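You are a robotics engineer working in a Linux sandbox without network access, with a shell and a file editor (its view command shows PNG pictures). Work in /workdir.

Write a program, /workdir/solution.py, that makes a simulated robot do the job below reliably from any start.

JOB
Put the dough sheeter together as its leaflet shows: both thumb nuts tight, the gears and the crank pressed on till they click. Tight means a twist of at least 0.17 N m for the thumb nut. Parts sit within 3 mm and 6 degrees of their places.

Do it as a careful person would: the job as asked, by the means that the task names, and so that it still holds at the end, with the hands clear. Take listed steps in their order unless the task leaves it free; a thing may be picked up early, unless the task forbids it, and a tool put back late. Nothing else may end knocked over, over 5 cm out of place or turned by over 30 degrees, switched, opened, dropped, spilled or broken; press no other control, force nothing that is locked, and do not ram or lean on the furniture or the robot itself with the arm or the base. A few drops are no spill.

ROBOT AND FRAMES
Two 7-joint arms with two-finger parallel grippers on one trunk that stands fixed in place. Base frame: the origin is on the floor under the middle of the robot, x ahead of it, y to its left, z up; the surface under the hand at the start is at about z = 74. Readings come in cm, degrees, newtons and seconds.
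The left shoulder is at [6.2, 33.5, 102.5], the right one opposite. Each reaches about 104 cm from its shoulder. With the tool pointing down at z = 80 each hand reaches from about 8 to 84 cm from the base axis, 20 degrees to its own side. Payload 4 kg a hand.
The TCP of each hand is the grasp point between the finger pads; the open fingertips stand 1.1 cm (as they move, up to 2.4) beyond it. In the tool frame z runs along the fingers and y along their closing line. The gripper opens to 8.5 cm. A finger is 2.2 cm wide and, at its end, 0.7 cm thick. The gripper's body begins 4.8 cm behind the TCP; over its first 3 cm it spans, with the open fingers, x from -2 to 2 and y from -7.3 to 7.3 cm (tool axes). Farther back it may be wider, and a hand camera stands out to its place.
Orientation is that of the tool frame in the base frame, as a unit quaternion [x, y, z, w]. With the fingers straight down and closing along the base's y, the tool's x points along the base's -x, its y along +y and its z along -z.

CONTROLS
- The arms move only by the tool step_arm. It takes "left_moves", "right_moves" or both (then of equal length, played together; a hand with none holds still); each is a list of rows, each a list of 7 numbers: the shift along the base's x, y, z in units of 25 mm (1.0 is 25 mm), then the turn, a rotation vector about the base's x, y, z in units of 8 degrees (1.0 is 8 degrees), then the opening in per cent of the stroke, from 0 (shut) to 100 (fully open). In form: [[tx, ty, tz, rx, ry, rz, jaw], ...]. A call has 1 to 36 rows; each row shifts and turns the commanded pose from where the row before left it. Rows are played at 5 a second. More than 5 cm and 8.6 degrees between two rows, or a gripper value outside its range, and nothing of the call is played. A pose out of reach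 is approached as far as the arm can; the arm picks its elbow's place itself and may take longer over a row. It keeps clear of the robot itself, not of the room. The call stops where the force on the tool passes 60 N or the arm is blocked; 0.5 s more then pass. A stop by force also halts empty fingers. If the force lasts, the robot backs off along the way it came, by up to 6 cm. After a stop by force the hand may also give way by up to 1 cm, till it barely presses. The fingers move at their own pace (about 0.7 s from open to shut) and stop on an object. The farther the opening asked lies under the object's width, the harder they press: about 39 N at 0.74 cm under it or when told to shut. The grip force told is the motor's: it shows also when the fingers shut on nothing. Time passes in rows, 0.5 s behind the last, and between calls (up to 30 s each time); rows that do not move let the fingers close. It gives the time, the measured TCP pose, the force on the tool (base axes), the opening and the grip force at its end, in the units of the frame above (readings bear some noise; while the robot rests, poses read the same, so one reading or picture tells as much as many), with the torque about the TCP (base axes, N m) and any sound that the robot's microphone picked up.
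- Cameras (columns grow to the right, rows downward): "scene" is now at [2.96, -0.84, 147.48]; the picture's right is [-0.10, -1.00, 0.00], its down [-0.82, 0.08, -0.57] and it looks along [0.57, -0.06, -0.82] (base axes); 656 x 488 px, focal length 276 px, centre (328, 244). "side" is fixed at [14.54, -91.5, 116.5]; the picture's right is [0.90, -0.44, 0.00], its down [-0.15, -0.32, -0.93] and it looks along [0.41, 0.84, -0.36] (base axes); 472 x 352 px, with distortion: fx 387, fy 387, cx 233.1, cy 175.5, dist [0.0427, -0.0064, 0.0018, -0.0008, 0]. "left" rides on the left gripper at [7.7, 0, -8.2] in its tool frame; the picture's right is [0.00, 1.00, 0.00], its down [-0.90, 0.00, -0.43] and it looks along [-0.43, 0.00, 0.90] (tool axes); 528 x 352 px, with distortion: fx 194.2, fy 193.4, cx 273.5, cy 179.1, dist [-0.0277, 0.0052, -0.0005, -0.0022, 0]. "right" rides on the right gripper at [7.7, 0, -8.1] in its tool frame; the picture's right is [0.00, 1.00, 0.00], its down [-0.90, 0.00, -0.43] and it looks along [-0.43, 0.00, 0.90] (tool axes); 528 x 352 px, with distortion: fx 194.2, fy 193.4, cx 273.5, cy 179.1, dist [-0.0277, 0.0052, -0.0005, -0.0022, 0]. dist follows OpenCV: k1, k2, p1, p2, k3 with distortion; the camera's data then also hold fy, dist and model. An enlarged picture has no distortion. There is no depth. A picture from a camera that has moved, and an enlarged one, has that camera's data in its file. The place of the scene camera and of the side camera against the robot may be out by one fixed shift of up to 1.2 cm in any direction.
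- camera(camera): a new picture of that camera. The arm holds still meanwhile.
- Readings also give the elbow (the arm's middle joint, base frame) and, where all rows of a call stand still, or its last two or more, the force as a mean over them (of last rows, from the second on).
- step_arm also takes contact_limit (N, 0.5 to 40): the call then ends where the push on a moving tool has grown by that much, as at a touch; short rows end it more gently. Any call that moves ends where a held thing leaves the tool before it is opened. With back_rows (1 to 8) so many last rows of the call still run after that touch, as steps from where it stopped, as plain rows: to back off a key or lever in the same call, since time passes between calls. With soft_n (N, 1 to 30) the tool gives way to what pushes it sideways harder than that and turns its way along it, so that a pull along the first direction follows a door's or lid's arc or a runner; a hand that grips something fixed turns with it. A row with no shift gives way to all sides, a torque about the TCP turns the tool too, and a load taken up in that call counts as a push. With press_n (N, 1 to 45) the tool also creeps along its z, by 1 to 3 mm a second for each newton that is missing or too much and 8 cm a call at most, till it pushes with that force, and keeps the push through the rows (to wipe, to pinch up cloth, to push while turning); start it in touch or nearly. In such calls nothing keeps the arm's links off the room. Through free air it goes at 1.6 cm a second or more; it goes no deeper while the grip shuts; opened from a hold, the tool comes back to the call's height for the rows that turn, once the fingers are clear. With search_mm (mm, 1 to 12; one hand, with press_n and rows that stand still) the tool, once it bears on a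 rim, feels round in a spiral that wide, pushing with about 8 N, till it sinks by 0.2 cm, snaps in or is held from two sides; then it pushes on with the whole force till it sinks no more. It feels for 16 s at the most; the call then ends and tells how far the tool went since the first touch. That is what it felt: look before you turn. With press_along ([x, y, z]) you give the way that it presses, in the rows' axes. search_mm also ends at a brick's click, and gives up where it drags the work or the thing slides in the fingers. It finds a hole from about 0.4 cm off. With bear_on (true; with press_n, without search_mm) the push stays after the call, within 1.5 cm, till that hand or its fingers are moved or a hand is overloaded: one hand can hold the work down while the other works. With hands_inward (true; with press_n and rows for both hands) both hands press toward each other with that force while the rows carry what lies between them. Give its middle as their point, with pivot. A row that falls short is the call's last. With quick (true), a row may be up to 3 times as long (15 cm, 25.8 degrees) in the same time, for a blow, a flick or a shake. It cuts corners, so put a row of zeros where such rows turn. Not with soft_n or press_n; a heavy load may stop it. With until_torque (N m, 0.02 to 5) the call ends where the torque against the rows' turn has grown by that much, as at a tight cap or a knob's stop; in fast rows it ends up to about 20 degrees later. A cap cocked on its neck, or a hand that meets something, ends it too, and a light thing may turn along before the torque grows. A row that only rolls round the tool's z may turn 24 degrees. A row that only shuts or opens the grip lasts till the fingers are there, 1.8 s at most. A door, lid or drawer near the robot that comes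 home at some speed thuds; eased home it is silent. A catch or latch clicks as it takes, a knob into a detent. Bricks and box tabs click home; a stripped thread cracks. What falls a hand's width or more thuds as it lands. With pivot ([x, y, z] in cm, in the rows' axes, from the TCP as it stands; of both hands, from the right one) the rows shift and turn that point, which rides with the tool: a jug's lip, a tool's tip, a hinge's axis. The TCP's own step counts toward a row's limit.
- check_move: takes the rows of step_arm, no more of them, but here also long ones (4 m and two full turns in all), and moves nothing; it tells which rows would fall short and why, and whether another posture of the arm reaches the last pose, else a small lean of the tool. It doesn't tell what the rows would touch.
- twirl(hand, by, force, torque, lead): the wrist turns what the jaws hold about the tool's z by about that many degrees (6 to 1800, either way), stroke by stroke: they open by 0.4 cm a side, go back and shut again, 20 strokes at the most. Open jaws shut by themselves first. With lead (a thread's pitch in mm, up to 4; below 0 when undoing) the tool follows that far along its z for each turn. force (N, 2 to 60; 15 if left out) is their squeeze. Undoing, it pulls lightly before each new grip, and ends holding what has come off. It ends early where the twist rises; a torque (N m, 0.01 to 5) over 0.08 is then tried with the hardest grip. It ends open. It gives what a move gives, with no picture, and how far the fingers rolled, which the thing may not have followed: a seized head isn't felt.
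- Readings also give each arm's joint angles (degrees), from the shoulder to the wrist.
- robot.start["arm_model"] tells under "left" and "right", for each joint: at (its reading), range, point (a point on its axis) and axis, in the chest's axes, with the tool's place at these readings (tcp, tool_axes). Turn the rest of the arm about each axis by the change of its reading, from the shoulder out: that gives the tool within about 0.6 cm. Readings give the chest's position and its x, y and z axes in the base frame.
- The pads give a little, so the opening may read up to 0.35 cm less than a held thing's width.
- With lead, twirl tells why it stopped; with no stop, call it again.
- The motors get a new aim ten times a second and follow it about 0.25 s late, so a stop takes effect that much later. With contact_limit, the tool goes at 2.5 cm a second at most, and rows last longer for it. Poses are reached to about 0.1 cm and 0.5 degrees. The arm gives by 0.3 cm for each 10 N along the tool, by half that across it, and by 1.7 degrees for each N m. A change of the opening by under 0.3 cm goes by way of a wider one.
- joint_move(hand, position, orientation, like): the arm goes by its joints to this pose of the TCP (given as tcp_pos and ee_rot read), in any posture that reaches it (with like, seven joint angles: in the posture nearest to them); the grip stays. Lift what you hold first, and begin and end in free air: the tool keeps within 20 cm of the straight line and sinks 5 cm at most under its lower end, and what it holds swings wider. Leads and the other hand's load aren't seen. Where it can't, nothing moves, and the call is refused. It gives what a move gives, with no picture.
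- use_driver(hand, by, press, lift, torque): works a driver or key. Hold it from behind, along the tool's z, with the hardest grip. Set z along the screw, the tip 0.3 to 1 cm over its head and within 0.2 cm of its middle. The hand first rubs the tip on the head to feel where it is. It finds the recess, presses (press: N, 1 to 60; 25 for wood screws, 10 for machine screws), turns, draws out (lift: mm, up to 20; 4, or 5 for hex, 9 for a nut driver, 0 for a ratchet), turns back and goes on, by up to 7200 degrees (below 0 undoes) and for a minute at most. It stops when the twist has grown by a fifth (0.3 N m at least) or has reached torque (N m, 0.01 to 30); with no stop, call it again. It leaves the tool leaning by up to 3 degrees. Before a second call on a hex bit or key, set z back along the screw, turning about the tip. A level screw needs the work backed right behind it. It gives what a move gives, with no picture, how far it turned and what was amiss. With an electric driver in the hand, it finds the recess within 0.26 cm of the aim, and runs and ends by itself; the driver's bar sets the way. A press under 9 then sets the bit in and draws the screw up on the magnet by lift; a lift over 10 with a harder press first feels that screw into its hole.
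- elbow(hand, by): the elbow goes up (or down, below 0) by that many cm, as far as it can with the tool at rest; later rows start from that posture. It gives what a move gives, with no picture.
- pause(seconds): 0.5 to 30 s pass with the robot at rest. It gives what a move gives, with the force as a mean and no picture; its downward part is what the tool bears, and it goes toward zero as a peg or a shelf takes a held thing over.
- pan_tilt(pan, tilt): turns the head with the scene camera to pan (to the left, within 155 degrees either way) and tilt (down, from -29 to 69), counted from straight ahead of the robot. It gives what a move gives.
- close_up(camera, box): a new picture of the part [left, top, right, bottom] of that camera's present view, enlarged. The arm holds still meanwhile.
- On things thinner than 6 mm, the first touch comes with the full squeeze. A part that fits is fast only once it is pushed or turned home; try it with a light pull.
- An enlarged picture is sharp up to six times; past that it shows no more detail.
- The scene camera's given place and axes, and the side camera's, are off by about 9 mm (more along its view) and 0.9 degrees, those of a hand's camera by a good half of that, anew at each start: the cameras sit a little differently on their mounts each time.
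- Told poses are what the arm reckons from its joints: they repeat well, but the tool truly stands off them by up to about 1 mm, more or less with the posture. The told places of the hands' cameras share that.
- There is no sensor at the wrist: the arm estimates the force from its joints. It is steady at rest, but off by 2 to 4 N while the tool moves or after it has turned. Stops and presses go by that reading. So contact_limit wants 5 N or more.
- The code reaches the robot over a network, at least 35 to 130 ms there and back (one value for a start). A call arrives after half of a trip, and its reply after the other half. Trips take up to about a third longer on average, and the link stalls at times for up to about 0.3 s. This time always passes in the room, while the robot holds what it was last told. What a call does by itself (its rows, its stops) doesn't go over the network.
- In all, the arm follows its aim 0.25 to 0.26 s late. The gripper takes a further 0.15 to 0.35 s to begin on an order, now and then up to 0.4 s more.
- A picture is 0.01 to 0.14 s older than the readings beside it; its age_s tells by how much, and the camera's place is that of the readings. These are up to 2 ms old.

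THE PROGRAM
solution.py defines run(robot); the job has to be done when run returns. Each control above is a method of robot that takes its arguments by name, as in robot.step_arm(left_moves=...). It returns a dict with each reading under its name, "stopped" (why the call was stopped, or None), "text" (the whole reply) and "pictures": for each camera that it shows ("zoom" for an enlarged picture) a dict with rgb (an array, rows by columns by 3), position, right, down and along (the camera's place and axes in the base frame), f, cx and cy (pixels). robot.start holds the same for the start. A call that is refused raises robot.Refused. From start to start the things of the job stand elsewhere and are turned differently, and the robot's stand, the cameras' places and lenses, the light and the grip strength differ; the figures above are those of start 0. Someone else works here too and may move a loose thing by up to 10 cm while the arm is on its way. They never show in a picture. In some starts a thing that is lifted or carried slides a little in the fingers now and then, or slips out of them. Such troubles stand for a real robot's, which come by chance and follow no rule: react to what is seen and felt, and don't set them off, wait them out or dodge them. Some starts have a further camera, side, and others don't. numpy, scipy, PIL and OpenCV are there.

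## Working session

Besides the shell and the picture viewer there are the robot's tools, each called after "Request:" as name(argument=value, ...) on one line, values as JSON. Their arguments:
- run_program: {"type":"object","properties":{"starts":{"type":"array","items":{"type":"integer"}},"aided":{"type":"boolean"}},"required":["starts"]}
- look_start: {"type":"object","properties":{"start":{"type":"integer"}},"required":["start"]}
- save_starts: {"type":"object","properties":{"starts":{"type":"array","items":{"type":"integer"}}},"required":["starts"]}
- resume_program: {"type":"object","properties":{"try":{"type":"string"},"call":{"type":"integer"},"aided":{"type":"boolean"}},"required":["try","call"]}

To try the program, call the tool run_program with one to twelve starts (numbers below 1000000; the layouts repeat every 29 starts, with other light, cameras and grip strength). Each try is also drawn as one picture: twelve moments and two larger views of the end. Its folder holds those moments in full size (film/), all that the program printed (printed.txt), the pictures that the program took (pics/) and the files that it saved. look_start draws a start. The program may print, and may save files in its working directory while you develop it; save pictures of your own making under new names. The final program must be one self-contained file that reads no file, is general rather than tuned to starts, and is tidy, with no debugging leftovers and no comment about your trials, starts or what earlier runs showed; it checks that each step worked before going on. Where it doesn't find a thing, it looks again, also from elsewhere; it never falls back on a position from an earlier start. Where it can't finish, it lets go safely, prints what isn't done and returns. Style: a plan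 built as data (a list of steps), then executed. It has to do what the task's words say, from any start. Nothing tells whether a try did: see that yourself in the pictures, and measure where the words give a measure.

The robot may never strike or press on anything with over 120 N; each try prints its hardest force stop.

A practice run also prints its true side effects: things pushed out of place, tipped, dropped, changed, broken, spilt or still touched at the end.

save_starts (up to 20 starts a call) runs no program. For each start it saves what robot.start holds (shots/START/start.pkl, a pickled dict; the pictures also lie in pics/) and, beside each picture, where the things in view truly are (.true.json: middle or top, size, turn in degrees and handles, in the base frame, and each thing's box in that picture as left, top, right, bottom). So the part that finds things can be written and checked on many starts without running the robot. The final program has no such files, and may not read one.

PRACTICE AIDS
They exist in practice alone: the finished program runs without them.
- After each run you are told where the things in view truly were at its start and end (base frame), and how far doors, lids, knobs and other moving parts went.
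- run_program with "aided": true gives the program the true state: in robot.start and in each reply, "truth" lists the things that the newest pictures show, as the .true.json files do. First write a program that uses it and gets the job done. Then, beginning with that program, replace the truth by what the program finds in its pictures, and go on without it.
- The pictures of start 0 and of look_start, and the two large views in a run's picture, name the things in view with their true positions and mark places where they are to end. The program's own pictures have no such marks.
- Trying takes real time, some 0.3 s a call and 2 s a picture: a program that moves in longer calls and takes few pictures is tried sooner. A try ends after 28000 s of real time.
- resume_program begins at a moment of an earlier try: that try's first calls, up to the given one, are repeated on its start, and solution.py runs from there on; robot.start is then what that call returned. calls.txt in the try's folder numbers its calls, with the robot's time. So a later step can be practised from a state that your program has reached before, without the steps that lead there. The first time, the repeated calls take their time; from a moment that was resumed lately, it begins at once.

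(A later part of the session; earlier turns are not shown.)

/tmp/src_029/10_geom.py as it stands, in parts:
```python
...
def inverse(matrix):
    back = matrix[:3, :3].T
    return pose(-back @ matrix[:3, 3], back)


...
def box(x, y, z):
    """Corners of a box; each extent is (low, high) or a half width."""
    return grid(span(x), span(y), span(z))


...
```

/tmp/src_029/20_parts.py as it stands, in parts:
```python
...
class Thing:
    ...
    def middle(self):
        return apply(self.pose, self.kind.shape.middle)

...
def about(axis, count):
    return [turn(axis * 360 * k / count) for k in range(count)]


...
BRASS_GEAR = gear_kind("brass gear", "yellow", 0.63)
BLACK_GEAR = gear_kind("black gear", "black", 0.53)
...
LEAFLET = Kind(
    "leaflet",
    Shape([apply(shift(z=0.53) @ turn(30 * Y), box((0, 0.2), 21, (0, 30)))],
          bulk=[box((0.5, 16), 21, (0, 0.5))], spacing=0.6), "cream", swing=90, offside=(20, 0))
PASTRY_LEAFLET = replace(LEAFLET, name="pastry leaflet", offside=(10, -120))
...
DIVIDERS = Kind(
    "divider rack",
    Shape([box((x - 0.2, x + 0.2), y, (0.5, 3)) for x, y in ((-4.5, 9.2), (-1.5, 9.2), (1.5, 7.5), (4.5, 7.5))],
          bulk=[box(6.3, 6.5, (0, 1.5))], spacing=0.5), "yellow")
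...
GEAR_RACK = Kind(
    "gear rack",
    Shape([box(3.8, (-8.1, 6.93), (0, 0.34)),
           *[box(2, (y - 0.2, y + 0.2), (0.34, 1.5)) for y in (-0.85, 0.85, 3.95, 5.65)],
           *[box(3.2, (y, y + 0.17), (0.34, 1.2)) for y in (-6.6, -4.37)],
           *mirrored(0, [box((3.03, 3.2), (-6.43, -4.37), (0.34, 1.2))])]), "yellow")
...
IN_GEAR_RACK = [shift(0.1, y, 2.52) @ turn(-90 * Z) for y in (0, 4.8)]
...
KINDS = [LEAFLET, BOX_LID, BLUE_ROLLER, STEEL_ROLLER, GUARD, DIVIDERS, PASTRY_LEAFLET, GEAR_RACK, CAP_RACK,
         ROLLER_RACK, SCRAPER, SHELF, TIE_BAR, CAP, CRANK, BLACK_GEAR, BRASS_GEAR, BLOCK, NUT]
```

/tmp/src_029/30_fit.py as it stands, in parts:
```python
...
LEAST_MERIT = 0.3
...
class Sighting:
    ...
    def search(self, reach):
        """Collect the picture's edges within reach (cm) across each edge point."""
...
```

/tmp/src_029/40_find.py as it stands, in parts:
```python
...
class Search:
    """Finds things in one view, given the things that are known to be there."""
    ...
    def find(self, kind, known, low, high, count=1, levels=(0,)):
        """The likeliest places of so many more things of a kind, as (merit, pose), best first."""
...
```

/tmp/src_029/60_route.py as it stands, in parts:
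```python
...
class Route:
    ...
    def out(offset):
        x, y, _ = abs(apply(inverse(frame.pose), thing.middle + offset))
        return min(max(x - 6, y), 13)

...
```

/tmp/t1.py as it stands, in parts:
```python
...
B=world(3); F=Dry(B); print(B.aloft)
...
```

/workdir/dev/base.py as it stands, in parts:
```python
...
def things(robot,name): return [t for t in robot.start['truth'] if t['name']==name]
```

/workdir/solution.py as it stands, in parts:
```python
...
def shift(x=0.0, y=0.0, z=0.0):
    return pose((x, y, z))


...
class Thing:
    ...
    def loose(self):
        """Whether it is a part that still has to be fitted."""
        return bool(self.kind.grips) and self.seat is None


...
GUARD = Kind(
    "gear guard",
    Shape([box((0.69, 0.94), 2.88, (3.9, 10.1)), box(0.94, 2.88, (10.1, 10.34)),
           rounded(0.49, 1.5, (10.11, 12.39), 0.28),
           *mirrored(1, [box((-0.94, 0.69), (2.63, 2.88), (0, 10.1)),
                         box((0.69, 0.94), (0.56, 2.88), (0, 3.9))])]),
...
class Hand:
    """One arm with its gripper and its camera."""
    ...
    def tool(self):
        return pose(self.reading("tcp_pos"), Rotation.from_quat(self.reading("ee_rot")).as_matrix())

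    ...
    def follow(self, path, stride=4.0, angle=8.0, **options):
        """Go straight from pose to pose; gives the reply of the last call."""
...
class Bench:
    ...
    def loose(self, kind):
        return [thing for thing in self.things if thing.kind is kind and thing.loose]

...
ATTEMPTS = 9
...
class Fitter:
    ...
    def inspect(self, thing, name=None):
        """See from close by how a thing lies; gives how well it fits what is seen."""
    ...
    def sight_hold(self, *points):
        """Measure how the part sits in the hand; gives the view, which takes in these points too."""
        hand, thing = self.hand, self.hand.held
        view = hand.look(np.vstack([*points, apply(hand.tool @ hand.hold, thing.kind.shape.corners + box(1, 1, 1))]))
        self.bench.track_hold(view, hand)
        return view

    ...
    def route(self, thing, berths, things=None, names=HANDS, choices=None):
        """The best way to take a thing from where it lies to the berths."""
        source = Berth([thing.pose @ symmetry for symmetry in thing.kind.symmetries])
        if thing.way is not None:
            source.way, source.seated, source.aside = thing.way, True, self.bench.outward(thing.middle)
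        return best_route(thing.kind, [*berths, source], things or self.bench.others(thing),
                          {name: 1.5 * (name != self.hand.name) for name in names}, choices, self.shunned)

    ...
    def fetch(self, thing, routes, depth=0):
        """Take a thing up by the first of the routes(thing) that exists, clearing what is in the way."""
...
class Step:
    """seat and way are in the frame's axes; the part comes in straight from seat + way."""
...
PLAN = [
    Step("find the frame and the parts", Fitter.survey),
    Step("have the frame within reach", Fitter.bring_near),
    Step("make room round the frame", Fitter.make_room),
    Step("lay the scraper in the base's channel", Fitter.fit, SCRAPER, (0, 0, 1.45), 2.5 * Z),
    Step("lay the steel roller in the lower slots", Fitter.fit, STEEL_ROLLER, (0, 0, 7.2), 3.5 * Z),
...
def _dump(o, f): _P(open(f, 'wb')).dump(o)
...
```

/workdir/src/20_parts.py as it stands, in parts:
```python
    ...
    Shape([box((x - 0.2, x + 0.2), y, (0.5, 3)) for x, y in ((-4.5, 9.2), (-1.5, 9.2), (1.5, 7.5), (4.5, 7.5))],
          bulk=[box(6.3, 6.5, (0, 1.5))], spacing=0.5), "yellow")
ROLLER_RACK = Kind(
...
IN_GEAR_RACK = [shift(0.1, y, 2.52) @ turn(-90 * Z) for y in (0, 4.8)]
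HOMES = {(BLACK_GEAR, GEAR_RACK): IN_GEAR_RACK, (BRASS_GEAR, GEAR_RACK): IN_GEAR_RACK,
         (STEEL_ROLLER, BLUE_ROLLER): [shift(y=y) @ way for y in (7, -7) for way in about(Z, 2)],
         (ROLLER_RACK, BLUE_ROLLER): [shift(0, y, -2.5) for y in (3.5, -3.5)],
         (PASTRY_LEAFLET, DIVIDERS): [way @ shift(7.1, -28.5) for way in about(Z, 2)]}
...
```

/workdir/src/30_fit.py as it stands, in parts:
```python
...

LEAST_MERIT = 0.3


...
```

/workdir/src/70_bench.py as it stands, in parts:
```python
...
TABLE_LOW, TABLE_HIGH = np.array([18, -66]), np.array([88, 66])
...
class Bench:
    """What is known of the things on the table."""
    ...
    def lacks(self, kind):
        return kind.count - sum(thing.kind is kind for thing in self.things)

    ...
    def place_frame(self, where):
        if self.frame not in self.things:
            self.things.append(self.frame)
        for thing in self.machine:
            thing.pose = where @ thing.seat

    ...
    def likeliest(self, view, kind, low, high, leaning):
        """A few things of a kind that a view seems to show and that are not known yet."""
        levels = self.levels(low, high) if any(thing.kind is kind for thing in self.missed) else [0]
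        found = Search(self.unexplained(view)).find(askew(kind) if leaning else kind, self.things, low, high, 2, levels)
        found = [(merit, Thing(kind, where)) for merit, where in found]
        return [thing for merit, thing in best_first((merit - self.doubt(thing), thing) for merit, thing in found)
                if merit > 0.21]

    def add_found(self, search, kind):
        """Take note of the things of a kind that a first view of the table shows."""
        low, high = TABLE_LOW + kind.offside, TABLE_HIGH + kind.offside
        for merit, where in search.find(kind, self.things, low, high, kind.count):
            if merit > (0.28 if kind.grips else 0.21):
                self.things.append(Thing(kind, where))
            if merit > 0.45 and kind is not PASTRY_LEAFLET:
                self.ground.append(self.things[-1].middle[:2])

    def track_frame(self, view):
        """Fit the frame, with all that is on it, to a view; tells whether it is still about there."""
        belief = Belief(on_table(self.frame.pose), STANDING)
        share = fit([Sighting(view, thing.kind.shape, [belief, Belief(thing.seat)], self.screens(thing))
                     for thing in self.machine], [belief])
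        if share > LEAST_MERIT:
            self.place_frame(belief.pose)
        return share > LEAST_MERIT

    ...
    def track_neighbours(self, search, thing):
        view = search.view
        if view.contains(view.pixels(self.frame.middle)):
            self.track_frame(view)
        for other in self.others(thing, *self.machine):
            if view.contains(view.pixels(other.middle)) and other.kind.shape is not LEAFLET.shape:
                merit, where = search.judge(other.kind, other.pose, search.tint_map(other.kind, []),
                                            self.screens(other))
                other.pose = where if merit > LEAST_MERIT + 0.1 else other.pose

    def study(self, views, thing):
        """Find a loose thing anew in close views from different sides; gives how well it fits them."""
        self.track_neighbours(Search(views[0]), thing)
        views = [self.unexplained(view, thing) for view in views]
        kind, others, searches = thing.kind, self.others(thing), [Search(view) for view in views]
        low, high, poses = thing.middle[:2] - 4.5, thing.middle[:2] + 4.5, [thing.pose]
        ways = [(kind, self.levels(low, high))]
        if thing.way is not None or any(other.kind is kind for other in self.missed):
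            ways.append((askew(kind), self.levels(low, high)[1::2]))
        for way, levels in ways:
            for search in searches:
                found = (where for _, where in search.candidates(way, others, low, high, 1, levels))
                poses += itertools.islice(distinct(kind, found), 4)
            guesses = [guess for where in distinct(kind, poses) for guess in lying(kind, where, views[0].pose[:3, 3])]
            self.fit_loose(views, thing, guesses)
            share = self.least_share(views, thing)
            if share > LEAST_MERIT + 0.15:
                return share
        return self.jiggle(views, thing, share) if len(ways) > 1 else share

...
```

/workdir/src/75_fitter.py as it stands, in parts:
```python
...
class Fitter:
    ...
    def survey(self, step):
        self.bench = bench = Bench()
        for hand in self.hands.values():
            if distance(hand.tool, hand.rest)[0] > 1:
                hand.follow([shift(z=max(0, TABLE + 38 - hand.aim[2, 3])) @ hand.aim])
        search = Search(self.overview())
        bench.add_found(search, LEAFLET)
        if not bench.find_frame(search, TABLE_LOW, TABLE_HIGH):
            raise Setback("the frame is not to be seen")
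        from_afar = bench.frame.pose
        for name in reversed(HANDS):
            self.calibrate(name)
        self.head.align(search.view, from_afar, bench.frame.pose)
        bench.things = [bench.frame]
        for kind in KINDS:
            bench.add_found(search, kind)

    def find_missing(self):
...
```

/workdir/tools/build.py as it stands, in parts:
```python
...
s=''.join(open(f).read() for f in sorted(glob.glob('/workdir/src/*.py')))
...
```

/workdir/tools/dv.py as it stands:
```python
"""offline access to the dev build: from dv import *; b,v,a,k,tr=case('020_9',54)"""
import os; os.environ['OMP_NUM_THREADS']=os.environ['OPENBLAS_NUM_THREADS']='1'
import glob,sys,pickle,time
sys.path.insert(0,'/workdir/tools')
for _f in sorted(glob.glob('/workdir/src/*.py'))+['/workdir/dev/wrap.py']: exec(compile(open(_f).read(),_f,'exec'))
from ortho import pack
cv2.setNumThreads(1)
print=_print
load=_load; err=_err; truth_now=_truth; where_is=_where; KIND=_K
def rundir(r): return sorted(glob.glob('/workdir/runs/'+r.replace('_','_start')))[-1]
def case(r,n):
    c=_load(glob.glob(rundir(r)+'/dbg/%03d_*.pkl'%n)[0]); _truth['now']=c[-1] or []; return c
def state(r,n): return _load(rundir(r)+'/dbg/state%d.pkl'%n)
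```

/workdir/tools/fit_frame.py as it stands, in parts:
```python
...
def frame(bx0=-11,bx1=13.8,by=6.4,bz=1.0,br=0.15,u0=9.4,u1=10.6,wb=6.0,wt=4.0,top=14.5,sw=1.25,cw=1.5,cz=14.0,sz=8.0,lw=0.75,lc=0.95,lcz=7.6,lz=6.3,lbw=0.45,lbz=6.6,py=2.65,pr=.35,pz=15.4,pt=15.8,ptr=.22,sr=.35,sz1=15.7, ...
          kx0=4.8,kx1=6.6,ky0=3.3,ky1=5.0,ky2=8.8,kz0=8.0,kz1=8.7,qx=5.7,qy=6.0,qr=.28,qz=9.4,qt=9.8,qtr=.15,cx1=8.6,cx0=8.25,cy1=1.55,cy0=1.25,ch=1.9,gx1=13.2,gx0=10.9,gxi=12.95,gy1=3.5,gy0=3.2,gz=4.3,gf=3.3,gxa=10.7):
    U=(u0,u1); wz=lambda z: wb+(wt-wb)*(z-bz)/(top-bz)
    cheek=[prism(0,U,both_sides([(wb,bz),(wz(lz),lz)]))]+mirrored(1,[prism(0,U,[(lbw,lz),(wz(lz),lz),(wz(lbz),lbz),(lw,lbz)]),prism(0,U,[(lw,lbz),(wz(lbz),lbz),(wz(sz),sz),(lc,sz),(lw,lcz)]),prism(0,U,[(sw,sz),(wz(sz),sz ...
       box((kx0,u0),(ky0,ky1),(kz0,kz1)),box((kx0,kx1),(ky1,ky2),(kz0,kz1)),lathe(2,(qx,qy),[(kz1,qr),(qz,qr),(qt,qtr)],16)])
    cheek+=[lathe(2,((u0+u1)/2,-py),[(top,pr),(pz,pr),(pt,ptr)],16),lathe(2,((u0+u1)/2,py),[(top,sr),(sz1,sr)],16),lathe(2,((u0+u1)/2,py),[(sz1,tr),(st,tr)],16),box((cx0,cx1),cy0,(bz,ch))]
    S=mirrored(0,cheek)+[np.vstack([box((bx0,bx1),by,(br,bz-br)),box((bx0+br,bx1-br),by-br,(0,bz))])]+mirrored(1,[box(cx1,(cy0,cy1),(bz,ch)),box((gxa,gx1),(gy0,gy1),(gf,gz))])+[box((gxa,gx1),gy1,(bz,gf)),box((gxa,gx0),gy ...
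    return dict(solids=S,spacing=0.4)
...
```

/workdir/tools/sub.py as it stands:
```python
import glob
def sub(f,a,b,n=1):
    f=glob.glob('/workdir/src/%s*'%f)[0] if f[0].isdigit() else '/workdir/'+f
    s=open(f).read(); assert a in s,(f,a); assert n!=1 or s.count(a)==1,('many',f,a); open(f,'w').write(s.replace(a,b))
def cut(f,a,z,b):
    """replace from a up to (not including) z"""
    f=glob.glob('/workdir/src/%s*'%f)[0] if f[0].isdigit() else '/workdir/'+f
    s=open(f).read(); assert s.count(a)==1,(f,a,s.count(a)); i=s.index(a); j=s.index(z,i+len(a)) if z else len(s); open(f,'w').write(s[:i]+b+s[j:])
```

View /workdir/view/a.png

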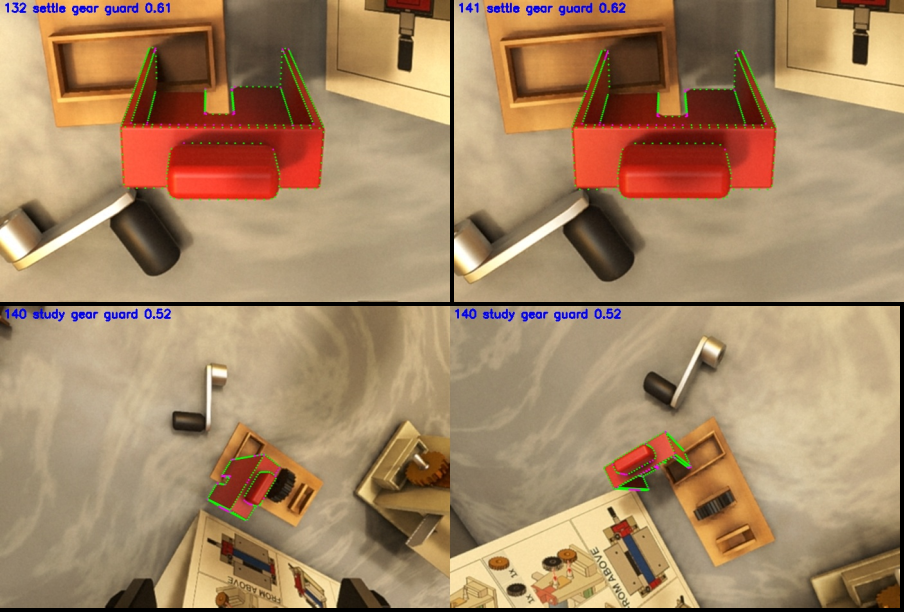

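```bash
cd /workdir && cat > /tmp/e20.py <<'EOF'
import sys; sys.path.insert(0,'/workdir/tools')
from sub import *
cut('70','    def add_found(','    def track_frame(','''    def add_found(self, search, kind, least):
        """Take note of the things of a kind that a first view of the table shows at least that well."""
        low, high = TABLE_LOW + kind.offside, TABLE_HIGH + kind.offside
        for merit, where in search.find(kind, self.things, low, high, self.lacks(kind)):
            if merit > least:
                self.things.append(Thing(kind, where))
            if merit > 0.45 and kind not in (DIVIDERS, PASTRY_LEAFLET):
                self.ground.append(self.things[-1].middle[:2])

''')
sub('75','bench.add_found(search, LEAFLET)','bench.add_found(search, LEAFLET, FAINT_MERIT)')
sub('75','''        for kind in KINDS:
            bench.add_found(search, kind)
''','''        for least, kind in itertools.product((SURE_MERIT, FAINT_MERIT), KINDS):
            if bench.lacks(kind):
                bench.add_found(search, kind, SURE_MERIT if kind.grips else least)
''')
sub('30','LEAST_MERIT = 0.3\n','FAINT_MERIT, LEAST_MERIT, SURE_MERIT = 0.21, 0.3, 0.4\n')
sub('70','if merit > 0.21]','if merit > FAINT_MERIT]')
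sub('70','''                other.pose = where if merit > LEAST_MERIT + 0.1 else other.pose
''','''                if merit > SURE_MERIT:
                    other.pose, other.studied = where, False
''')
sub('75','LEAST_MERIT + 0.1','SURE_MERIT')
sub('70','LEAST_MERIT + 0.15','SURE_MERIT + 0.05')
sub('20','bulk=[box(6.3, 6.5, (0, 1.5))], spacing=0.5), "yellow")','bulk=[box(6.3, 6.5, (0, 1.5))], spacing=0.5, contrast=0.75), "yellow")')
sub('20','''(BRASS_GEAR, GEAR_RACK): IN_GEAR_RACK,
''','''(BRASS_GEAR, GEAR_RACK): IN_GEAR_RACK,
         (GEAR_RACK, BLACK_GEAR): [way @ inverse(home) for home in IN_GEAR_RACK for way in about(Z, 2)],
''')
EOF
python3 /tmp/e20.py; cat > tools/tsurvey.py <<'EOF'
"""the survey's search again on recorded overviews"""
import sys; sys.path.insert(0,'/workdir/tools')
import dv,re
from dv import *
def one(r):
    b,v,a,k,tr=case(r,1); F=state(r,1); v.mount=F.head.mount; old=F.bench; B=Bench(); B.place_frame(old.frame.pose); t0=time.time(); S=Search(v); out=[]
    for least, kind in itertools.product((SURE_MERIT, FAINT_MERIT), KINDS):
        if B.lacks(kind):
            if least<SURE_MERIT: out.append('2nd:'+kind.name)
            B.add_found(S, kind, SURE_MERIT if kind.grips else least)
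    out+=['LACKS:'+k.name for k in KINDS if B.lacks(k)]
    for t in B.things:
        m=re.match(r'ERR \[(.*)\] tilt (\d+)',err(t))
        if m and np.linalg.norm(np.array(m[1].split(),float))>1.2: out.append('BAD:%s %s'%(t.kind.name,m[0]))
        o=[x for x in old.things if x.kind is t.kind]
        if not m and o and np.linalg.norm(o[0].middle-t.middle)>1: out.append('moved:%s %s'%(t.kind.name,t.middle-o[0].middle))
    print(r,'; '.join(out),'%.0fs'%(time.time()-t0),flush=True)
import multiprocessing as mp
with mp.Pool(2) as p: p.map(one,sys.argv[1:],1)
EOF
python3 tools/tsurvey.py 029_6{0,1,2,3,4,5,6,8} 028_5{2,3,4,5,6,7,8,9} 027_4{1,3,4,5} 027_5{0,1} 026_40 026_30; cat tools/build.py
```

```text
029_61 2nd:gear rack 24s
029_60  27s
029_62  22s
029_63  22s
029_64 2nd:box lid 22s
029_65 2nd:pastry leaflet 22s
029_68  23s
029_66 2nd:box lid; 2nd:pastry leaflet; 2nd:bearing cap; 2nd:bearing block; LACKS:bearing cap; LACKS:bearing block; moved:divider rack [ 0.77 -0.87 -0.96]; moved:pastry leaflet [ 1.   -1.54 -1.25] 26s
028_52 2nd:pastry leaflet 22s
028_53  23s
028_54  21s
028_55  23s
028_56 2nd:pastry leaflet 22s
028_57 2nd:cap rack 22s
028_58  22s
028_59 2nd:gear guard; 2nd:feed shelf; 2nd:bearing cap; LACKS:gear guard; LACKS:feed shelf; LACKS:bearing cap 30s
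027_41  21s
027_43  21s
027_44 2nd:thumb nut 23s
027_50  24s
027_51 2nd:bearing cap 25s
026_40 2nd:box lid 22s
026_30 2nd:gear guard; 2nd:feed shelf; 2nd:bearing cap; LACKS:gear guard; LACKS:feed shelf; LACKS:bearing cap 26s
import glob,sys
s=''.join(open(f).read() for f in sorted(glob.glob('/workdir/src/*.py')))
if 'final' not in sys.argv:
    s+='\n\n'+'\n'.join(a for a in sys.argv[1:] if '=' in a)+'\n'+open('/workdir/dev/wrap.py').read()
open('/workdir/solution.py','w').write(s); compile(s,'solution.py','exec'); print(len(s.splitlines()),'lines')multiprocessing.pool.RemoteTraceback: 
"""
Traceback (most recent call last):
  File "/workdir/tools/tsurvey.py", line 6, in one
    b,v,a,k,tr=case(r,1); F=state(r,1); v.mount=F.head.mount; old=F.bench; B=Bench(); B.place_frame(old.frame.pose); t0=time.time(); S=Search(v); out=[]
                                                                                      ~~~~~~~~~~~~~^^^^^^^^^^^^^^^^
  File "/workdir/src/70_bench.py", line 112, in place_frame
    thing.pose = where @ thing.seat
                 ~~~~~~^~~~~~~~~~~~
ValueError: matmul: Input operand 0 does not have enough dimensions (has 0, gufunc core with signature (n?,k),(k,m?)->(n?,m?) requires 1)
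"""

The above exception was the direct cause of the following exception:

Traceback (most recent call last):
  File "/workdir/tools/tsurvey.py", line 19, in <module>
    with mp.Pool(2) as p: p.map(one,sys.argv[1:],1)
                          ~~~~~^^^^^^^^^^^^^^^^^^^^
ValueError: matmul: Input operand 0 does not have enough dimensions (has 0, gufunc core with signature (n?,k),(k,m?)->(n?,m?) requires 1)
```

```bash
cd /workdir && python3 tools/build.py && cat >> solution.py <<'EOF'

def _exp(self, step):
    thing = self.bench.loose(GUARD)[0]
    for _ in range(3):
        try: self.inspect(thing); break
        except Missing: pass
    w = Hand.withdraw; Hand.withdraw = lambda s: None if s.held else w(s)
    self.fetch(thing, lambda t: [self.route(t, [])]); h = self.hand
    _dump(_F, 'dbg/state50.pkl'); print('holding at call', self.link.count, h.tool[:3, 3])
    for k in range(14):
        r = h.follow([shift(z=0.3) @ h.aim] * 3); print(k, r[h.name + '_tcp_pos'], r[h.name + '_wrist_force'], r[h.name + '_torque'], h.width, r['stopped'])
        if k % 4 == 3: self.sight_hold()
PLAN[1:] = [Step('exp', _exp)]; ATTEMPTS = 1; Fitter.stand_down = lambda s: None
EOF
```

```text
2685 lines
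```

Request:
run_program(starts=[66], aided=true)

```text
start 66: the program ran to its end; ended at 194 s after 99 calls; force stops 0; side effects: none; picture: runs/030_start66/film.png
truly, at the start (base frame, cm): sheeter frame middle [45.5, -2.3, 82.9], turned -92.0 degrees; roller scraper middle [28.0, 30.7, 75.8], turned -70.0 degrees; steel roller middle [47.6, 15.5, 76.5], turned -90.0 degrees; blue roller middle [46.3, 22.5, 76.5], turned -90.0 degrees; bearing block middle [58.4, -7.0, 75.8], turned -10.0 degrees; bearing cap middle [27.1, -11.2, 76.2], turned 70.0 degrees; feed shelf middle [33.5, -22.0, 75.0], turned -11.0 degrees; bearing block middle [25.4, -1.5, 75.8], turned 1.0 degrees; bearing cap middle [32.4, 12.3, 75.2], turned 149.0 degrees; feed shelf middle [35.4, -45.9, 75.0], turned -26.0 degrees; tie bar middle [43.5, 35.8, 75.1], turned 131.0 degrees; gear guard middle [59.9, -33.7, 80.7], turned -94.0 degrees; thumb nut middle [32.1, -1.7, 74.9], turned 0.0 degrees; thumb nut middle [49.1, -24.6, 74.9], turned -94.0 degrees; brass gear middle [56.6, -22.6, 76.5], turned 180.0 degrees; black gear middle [56.6, -27.4, 76.5], turned 180.0 degrees
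truly, at the end (base frame, cm): sheeter frame middle [45.5, -2.3, 82.9], turned -92.0 degrees; roller scraper middle [28.0, 30.7, 75.8], turned -70.0 degrees; steel roller middle [47.6, 15.5, 76.5], turned -90.0 degrees; blue roller middle [46.3, 22.5, 76.5], turned -90.0 degrees; bearing block middle [58.4, -7.0, 75.8], turned -10.0 degrees; bearing cap middle [27.1, -11.2, 76.2], turned 70.0 degrees; feed shelf middle [33.5, -22.0, 75.0], turned -11.0 degrees; bearing block middle [25.4, -1.5, 75.8], turned 1.0 degrees; bearing cap middle [32.4, 12.3, 75.2], turned 149.0 degrees; feed shelf middle [35.4, -45.9, 75.0], turned -26.0 degrees; tie bar middle [43.5, 35.8, 75.1], turned 131.0 degrees; gear guard middle [59.6, -33.8, 81.2], turned -94.0 degrees; thumb nut middle [32.1, -1.7, 74.9], turned 0.0 degrees; thumb nut middle [49.1, -24.6, 74.9], turned -94.0 degrees; brass gear middle [56.6, -22.6, 76.5], turned 180.0 degrees; black gear middle [56.6, -27.4, 76.5], turned 180.0 degrees
holding at call 91 [ 59.92 -34.38  87.49]
0 [59.87, -34.38, 87.5] [-1.2, 0.3, -6.8] [-0.05, -0.25, 0.12] 2.99 None
1 [59.81, -34.37, 87.53] [-1.6, 1.4, -13.8] [-0.19, -0.2, 0.12] 2.99 None
2 [59.83, -34.37, 87.55] [-2.7, 1.1, -18.3] [-0.19, -0.16, 0.1] 2.99 None
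3 [59.81, -34.4, 87.62] [-1.4, 0.7, -22.1] [-0.19, 0.01, 0.12] 2.99 None
4 [59.7, -34.4, 87.8] [-2.4, -1.8, -22.9] [-0.05, -0.18, 0.0] 2.99 None
5 [59.65, -34.4, 89.01] [-4.4, -0.7, -20.9] [-0.21, -0.06, -0.02] 2.99 None
FAILED step 1 sim 194 real 207 cpu 61
```

```bash
cd /workdir && ls && wc -l src/*.py && cat tools/build.py && cat src/00_head.py src/65_robot.py
```

```text
data
dev
pics
runs
shots
solution.py
src
start0
tools
view
    19 src/00_head.py
   206 src/10_geom.py
   227 src/20_parts.py
   191 src/30_fit.py
   249 src/40_find.py
    89 src/50_arm.py
   278 src/60_route.py
   243 src/65_robot.py
   271 src/70_bench.py
   691 src/75_fitter.py
    55 src/80_plan.py
  2519 total
import glob,sys
s=''.join(open(f).read() for f in sorted(glob.glob('/workdir/src/*.py')))
if 'final' not in sys.argv:
    s+='\n\n'+'\n'.join(a for a in sys.argv[1:] if '=' in a)+'\n'+open('/workdir/dev/wrap.py').read()
open('/workdir/solution.py','w').write(s); compile(s,'solution.py','exec'); print(len(s.splitlines()),'lines')
"""Put the dough sheeter together as its leaflet shows.

Lengths are in cm, angles in degrees; a pose is a 4 x 4 matrix. Every part is
described by a few convex solids. The same solids serve to find the part in a
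picture (its edges are fitted to the picture's) and to keep the hands clear.
The job itself is the list PLAN near the end of the file.
"""
import contextlib
import copy
import functools
import itertools
import math
from dataclasses import dataclass, field, replace

import cv2
import numpy as np
from scipy.spatial import ConvexHull, KDTree
from scipy.spatial.transform import Rotation



# ---------------------------------------------------------------------------
# Working the robot
# ---------------------------------------------------------------------------

class Setback(Exception):
    """Something did not go as planned; the step may be tried again."""


class Missing(Setback):
    """A part is not where it was taken to be."""

    def __init__(self, thing, how):
        super().__init__(f"the {thing.kind.name} {how}")
        self.thing = thing


class Link:
    """The robot's controls, with its latest readings."""

    def __init__(self, robot):
        self.robot, self.readings = robot, dict(robot.start)
        self.lenses, self.sounds = robot.start["pictures"], []

    def call(self, control, **arguments):
        try:
            reply = getattr(self.robot, control)(**arguments)
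        except self.robot.Refused as refusal:
            raise Setback(f"{control} was refused: {refusal}") from refusal
        self.readings.update(reply)
        self.sounds += [reply["heard"]] if reply.get("heard") else []
        return reply

    def picture(self, camera, points, focal):
        """A picture of points (in the camera's frame), joined from enlargements at least that sharp."""
        lens = self.lenses[camera]
        size, centre = np.array(lens["rgb"].shape[1::-1]), np.array([lens["cx"], lens["cy"]])
        pixels = np.clip(points[:, :2] / np.maximum(points[:, 2:], 1) * lens["f"] + centre, 0, size)
        middle, extent = (pixels.min(0) + pixels.max(0)) / 2, np.maximum(np.ptp(pixels, axis=0), size / 6)
        counts = np.ceil(extent / size * focal / lens["f"]).astype(int)
        stride = size * (extent / counts / size).max()
        half = np.minimum(stride + 3, size) / 2
        reach = np.minimum(counts * stride, size) / 2 - stride / 2
        middle = np.clip(middle, reach + stride / 2, size - reach - stride / 2)
        tiles = []
        for place in itertools.product(*map(np.linspace, middle - reach, middle + reach, counts)):
            place = np.clip(place, half, size - half)
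            reply = self.call("close_up", camera=camera, box=np.r_[place - half, place + half].tolist())
            tiles.append(reply["pictures"]["zoom"])
        return joined(tiles)


def joined(tiles):
    """One picture made of enlargements that were taken from the same place."""
    focal = tiles[0]["f"]
    corners = np.array([(np.array([(0, 0), tile["rgb"].shape[1::-1]]) - [tile["cx"], tile["cy"]])
                        * focal / tile["f"] for tile in tiles])
    low, whole = corners[:, 0].min(0), None
    size = np.round(corners[:, 1].max(0) - low).astype(int).tolist()
    for tile, (corner, _) in zip(tiles, corners):
        scale = focal / tile["f"]
        whole = cv2.warpAffine(tile["rgb"], np.c_[scale * np.eye(2), corner - low + (scale - 1) / 2], size, whole,
                               borderMode=cv2.BORDER_REPLICATE if whole is None else cv2.BORDER_TRANSPARENT)
    return dict(tiles[-1], rgb=whole, f=focal, cx=-low[0], cy=-low[1])


def told_pose(picture):
    axes = np.c_[picture["right"], picture["down"], picture["along"]]
    return pose(picture["position"], Rotation.from_matrix(axes).as_matrix())


class Head:
    def __init__(self, link):
        self.link, self.mount = link, Belief(np.eye(4), (0.9, 0.9, 1.3, 0.5, 0.5, 0.5))

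    def look(self, points):
        self.link.call("pan_tilt", pan=0, tilt=60)
        camera = told_pose(self.link.call("camera", camera="scene")["pictures"]["scene"])
        picture = self.link.picture("scene", apply(inverse(camera), points), 1300)
        return View(picture, Belief(told_pose(picture)), self.mount)

    def align(self, view, seeming, true):
        """Find how the camera sits, from where the frame seems to stand and where it does."""
        self.mount.pose = inverse(view.carrier.pose) @ pose((true - seeming)[:3, 3]) @ view.pose
        share = fit([Sighting(view, FRAME.shape, [Belief(true)])], [self.mount], (0.6, 0.4, 0.25, 0.12))
        if share < LEAST_MERIT or max(distance(self.mount.prior, self.mount.pose)) > 6:
            self.mount.pose = self.mount.prior
            raise Setback("the head and the hands do not see the frame in the same place")


class Hand:
    """One arm with its gripper and its camera."""

    def __init__(self, link, name):
        self.link, self.name = link, name
        self.aim, self.opening, self.way_out = self.tool, STROKE, []
        self.mount = Belief(CAMERA_MOUNT, (0.5,) * 6)
        self.rest = MIRROR[name] @ shift(30, 60, 105) @ turn(-90 * Z) @ DOWN @ MIRROR[name]
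        self.held = self.grasp = self.hold = None     # the thing, how it was taken, and its pose in the tool
        self.tries = 0                                # how often it has been offered to its seat

    def reading(self, name):
        return np.array(self.link.readings[f"{self.name}_{name}"], float)

    @property
    def tool(self):
        return pose(self.reading("tcp_pos"), Rotation.from_quat(self.reading("ee_rot")).as_matrix())

    @property
    def joints(self):
        return self.reading("joint angles")

    @property
    def width(self):
        return round(float(self.reading("grip_width")), 2)

    def check_hold(self, reply):
        if self.held and (self.width < 0.1 or "left the tool" in (reply["stopped"] or "")):
            thing, self.held = self.held, None
            thing.pose = self.tool @ self.hold
            raise Missing(thing, "slipped out of the fingers")

    def follow(self, path, stride=4.0, angle=8.0, **options):
        """Go straight from pose to pose; gives the reply of the last call."""
        poses = [self.aim]
        for goal in path:
            poses += between(poses[-1], goal, stride, angle)
        for first in range(0, len(poses) - 1, 36):
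            pairs = list(itertools.pairwise(poses[first:first + 37]))
            rows = [np.r_[(b - a)[:3, 3] / 2.5, turn_of(b @ inverse(a)) / 8, 100 * self.opening / STROKE].tolist()
                    for a, b in pairs]
            reply = self.link.call("step_arm", **{f"{self.name}_moves": rows}, **options)
            self.aim = pairs[-1][1]
            if "press_n" in options or "measured" in (reply["stopped"] or ""):
                self.aim = self.tool
            elif reply["stopped"]:
                on_the_way = [where for a, b in pairs for where in between(a, b, 0.03)]
                self.aim = min(on_the_way, key=lambda where: np.linalg.norm(where[:3, 3] - self.reading("tcp_pos")))
            self.check_hold(reply)
            if reply["stopped"]:
                break
        return reply

    def go(self, path, **options):
        """Follow a path that has to be free."""
        stopped = self.follow(path, **options)["stopped"]
        length, angle = distance(self.tool, path[-1])
        if stopped or length > 0.7 or angle > 3:
            self.aim = self.tool
            raise Setback(f"the {self.name} hand fell short: {stopped}")

    def set_jaws(self, opening):
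        self.opening = opening
        self.follow([self.aim])

    def take(self, thing, grasp, goal):
        """Shut the fingers on a thing, with the tool about at the goal that the grasp asks for."""
        (x, _, z), opening = difference(self.tool, goal)[:3], self.opening
        self.set_jaws(0)
        if not max(grasp.width - grasp.play - 0.45, 0.1) < self.width < grasp.width + 0.25:
            self.set_jaws(opening)
            raise Missing(thing, "is not between the fingers")
        self.held, self.grasp, self.hold, self.tries = thing, grasp, shift(x, 0, z) @ inverse(grasp.pose), 0

    def sweep(self, stations):
        """The tool's poses while the joints go from station to station."""
        return np.array([arm_at(self.name, joints)[1] for a, b in itertools.pairwise(stations)
                         for joints in np.linspace(a, b, 3 + int(abs(b - a).max() / 6))])

    def keeps_clear(self, tools, things):
        """Whether the hand and its load come no nearer to the things on the way than at its ends."""
        bodies = [(hand_shape(STROKE), tools)]
        if self.held:
            bodies.append((self.held.kind.shape, tools @ self.hold))
        return all(gap(shape, path, thing, 1.5) > gap(shape, path[[0, -1]], thing, 1.5) - 0.2
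                   for shape, path in bodies for thing in things)

    def travel(self, goal, things):
        """Go by the joints through free air, in an arc over the things if need be."""
        self.withdraw()
        start, end = self.joints, joints_for(self.name, goal)
        things = [thing for thing in things if thing is not self.held]
        up = -np.eye(7)[1]
        detours = ([], [(start + end) / 2 + 12 * up], [start + 12 * up, end + 12 * up],
                   [start + 28 * up, end + 28 * up])
        detour = next((stops for stops in detours if self.keeps_clear(self.sweep([start, *stops, end]), things)), None)
        if detour is None:
            raise Setback(f"the {self.name} hand has no free way")
        for where, joints in [(arm_at(self.name, stop)[1], stop) for stop in detour] + [(goal, end)]:
            self.swing_to(where, joints)

    def swing_to(self, goal, joints):
        try:
            reply = self.link.call("joint_move", hand=self.name, position=goal[:3, 3].tolist(), like=joints.tolist(),
                                   orientation=Rotation.from_matrix(goal[:3, :3]).as_quat().tolist())
        except Setback:
            return self.go([*self.sweep([self.joints, joints])[1:-1], goal], stride=2.5)
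        self.aim = self.tool if reply["stopped"] else goal
        self.check_hold(reply)
        if reply["stopped"]:
            raise Setback(f"the {self.name} hand was stopped: {reply['stopped']}")

    def way_up(self, tool):
        return [shift(z=2.5) @ tool, *climb(self.name, shift(z=2.5) @ tool)]

    def withdraw(self):
        """Go up into free air, by what is left of the planned way out."""
        path, self.way_out = self.way_out, []
        if path:
            nearest = np.argmin([distance(self.aim, where)[0] for where in path])
            self.follow(path[min(nearest + 1, len(path) - 1):])

    def look(self, points, focal=190):
        picture = self.link.picture(self.name, apply(inverse(self.tool @ self.mount.pose), points), focal)
        tool = pose(self.tool[:3, 3], (told_pose(picture) @ inverse(CAMERA_MOUNT))[:3, :3])
        view = View(picture, Belief(tool), self.mount)
        view.screens = [(fingers_shape(round(self.width, 1)), tool, 0.04)]
        return view

    def viewpoint(self, target, things, handicap):
        """The handiest free pose from which the camera sees a point, as (cost, tool pose)."""
        outward = np.cross(unit((target - apply(MIRROR[self.name], SHOULDER)) * [1, 1, 0]), Z)
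        tools = []
        for slant, bearing in [(0, 0), *itertools.product((20, 40, 55), range(0, 360, 30))]:
            lean = turn(bearing * Z) @ turn(slant * Y) @ turn(-bearing * Z)
            eye = target + lean[:3, 2] / lean[2, 2] * (CLEAR_HEIGHT + 12 - target[2])
            tools += [pose(eye) @ way @ yaw for way in (lean, turn(0 * Z), turn(20 * outward), turn(40 * outward))
                      for yaw in about(Z, 12)]
        tools = np.array(tools) @ turn(15 * Y) @ DOWN @ pose(-CAMERA_MOUNT[:3, 3])
        local = np.array([apply(inverse(tool @ CAMERA_MOUNT), target) for tool in tools])
        off_middle = np.linalg.norm(local[:, :2] / local[:, 2:] + (0, 0.2), axis=1)
        costs = strain(self.name, tools) + np.linalg.norm(local, axis=1) / 5 + 6 * off_middle
        costs += abs(joints_for(self.name, tools) - self.joints).max(1) / 150
        costs[(off_middle > 0.85) | (local[:, 2] < 0)] = math.inf
        best = math.inf, None
        for k in np.argsort(costs):
            if costs[k] >= best[0]:
                break
            cost = costs[k] + handicap(tools[k])
            if cost < best[0] and all(gap(hand_shape(STROKE), tools[k], thing, 2.0) >= 2 for thing in things):
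                best = cost, tools[k]
        return best
```

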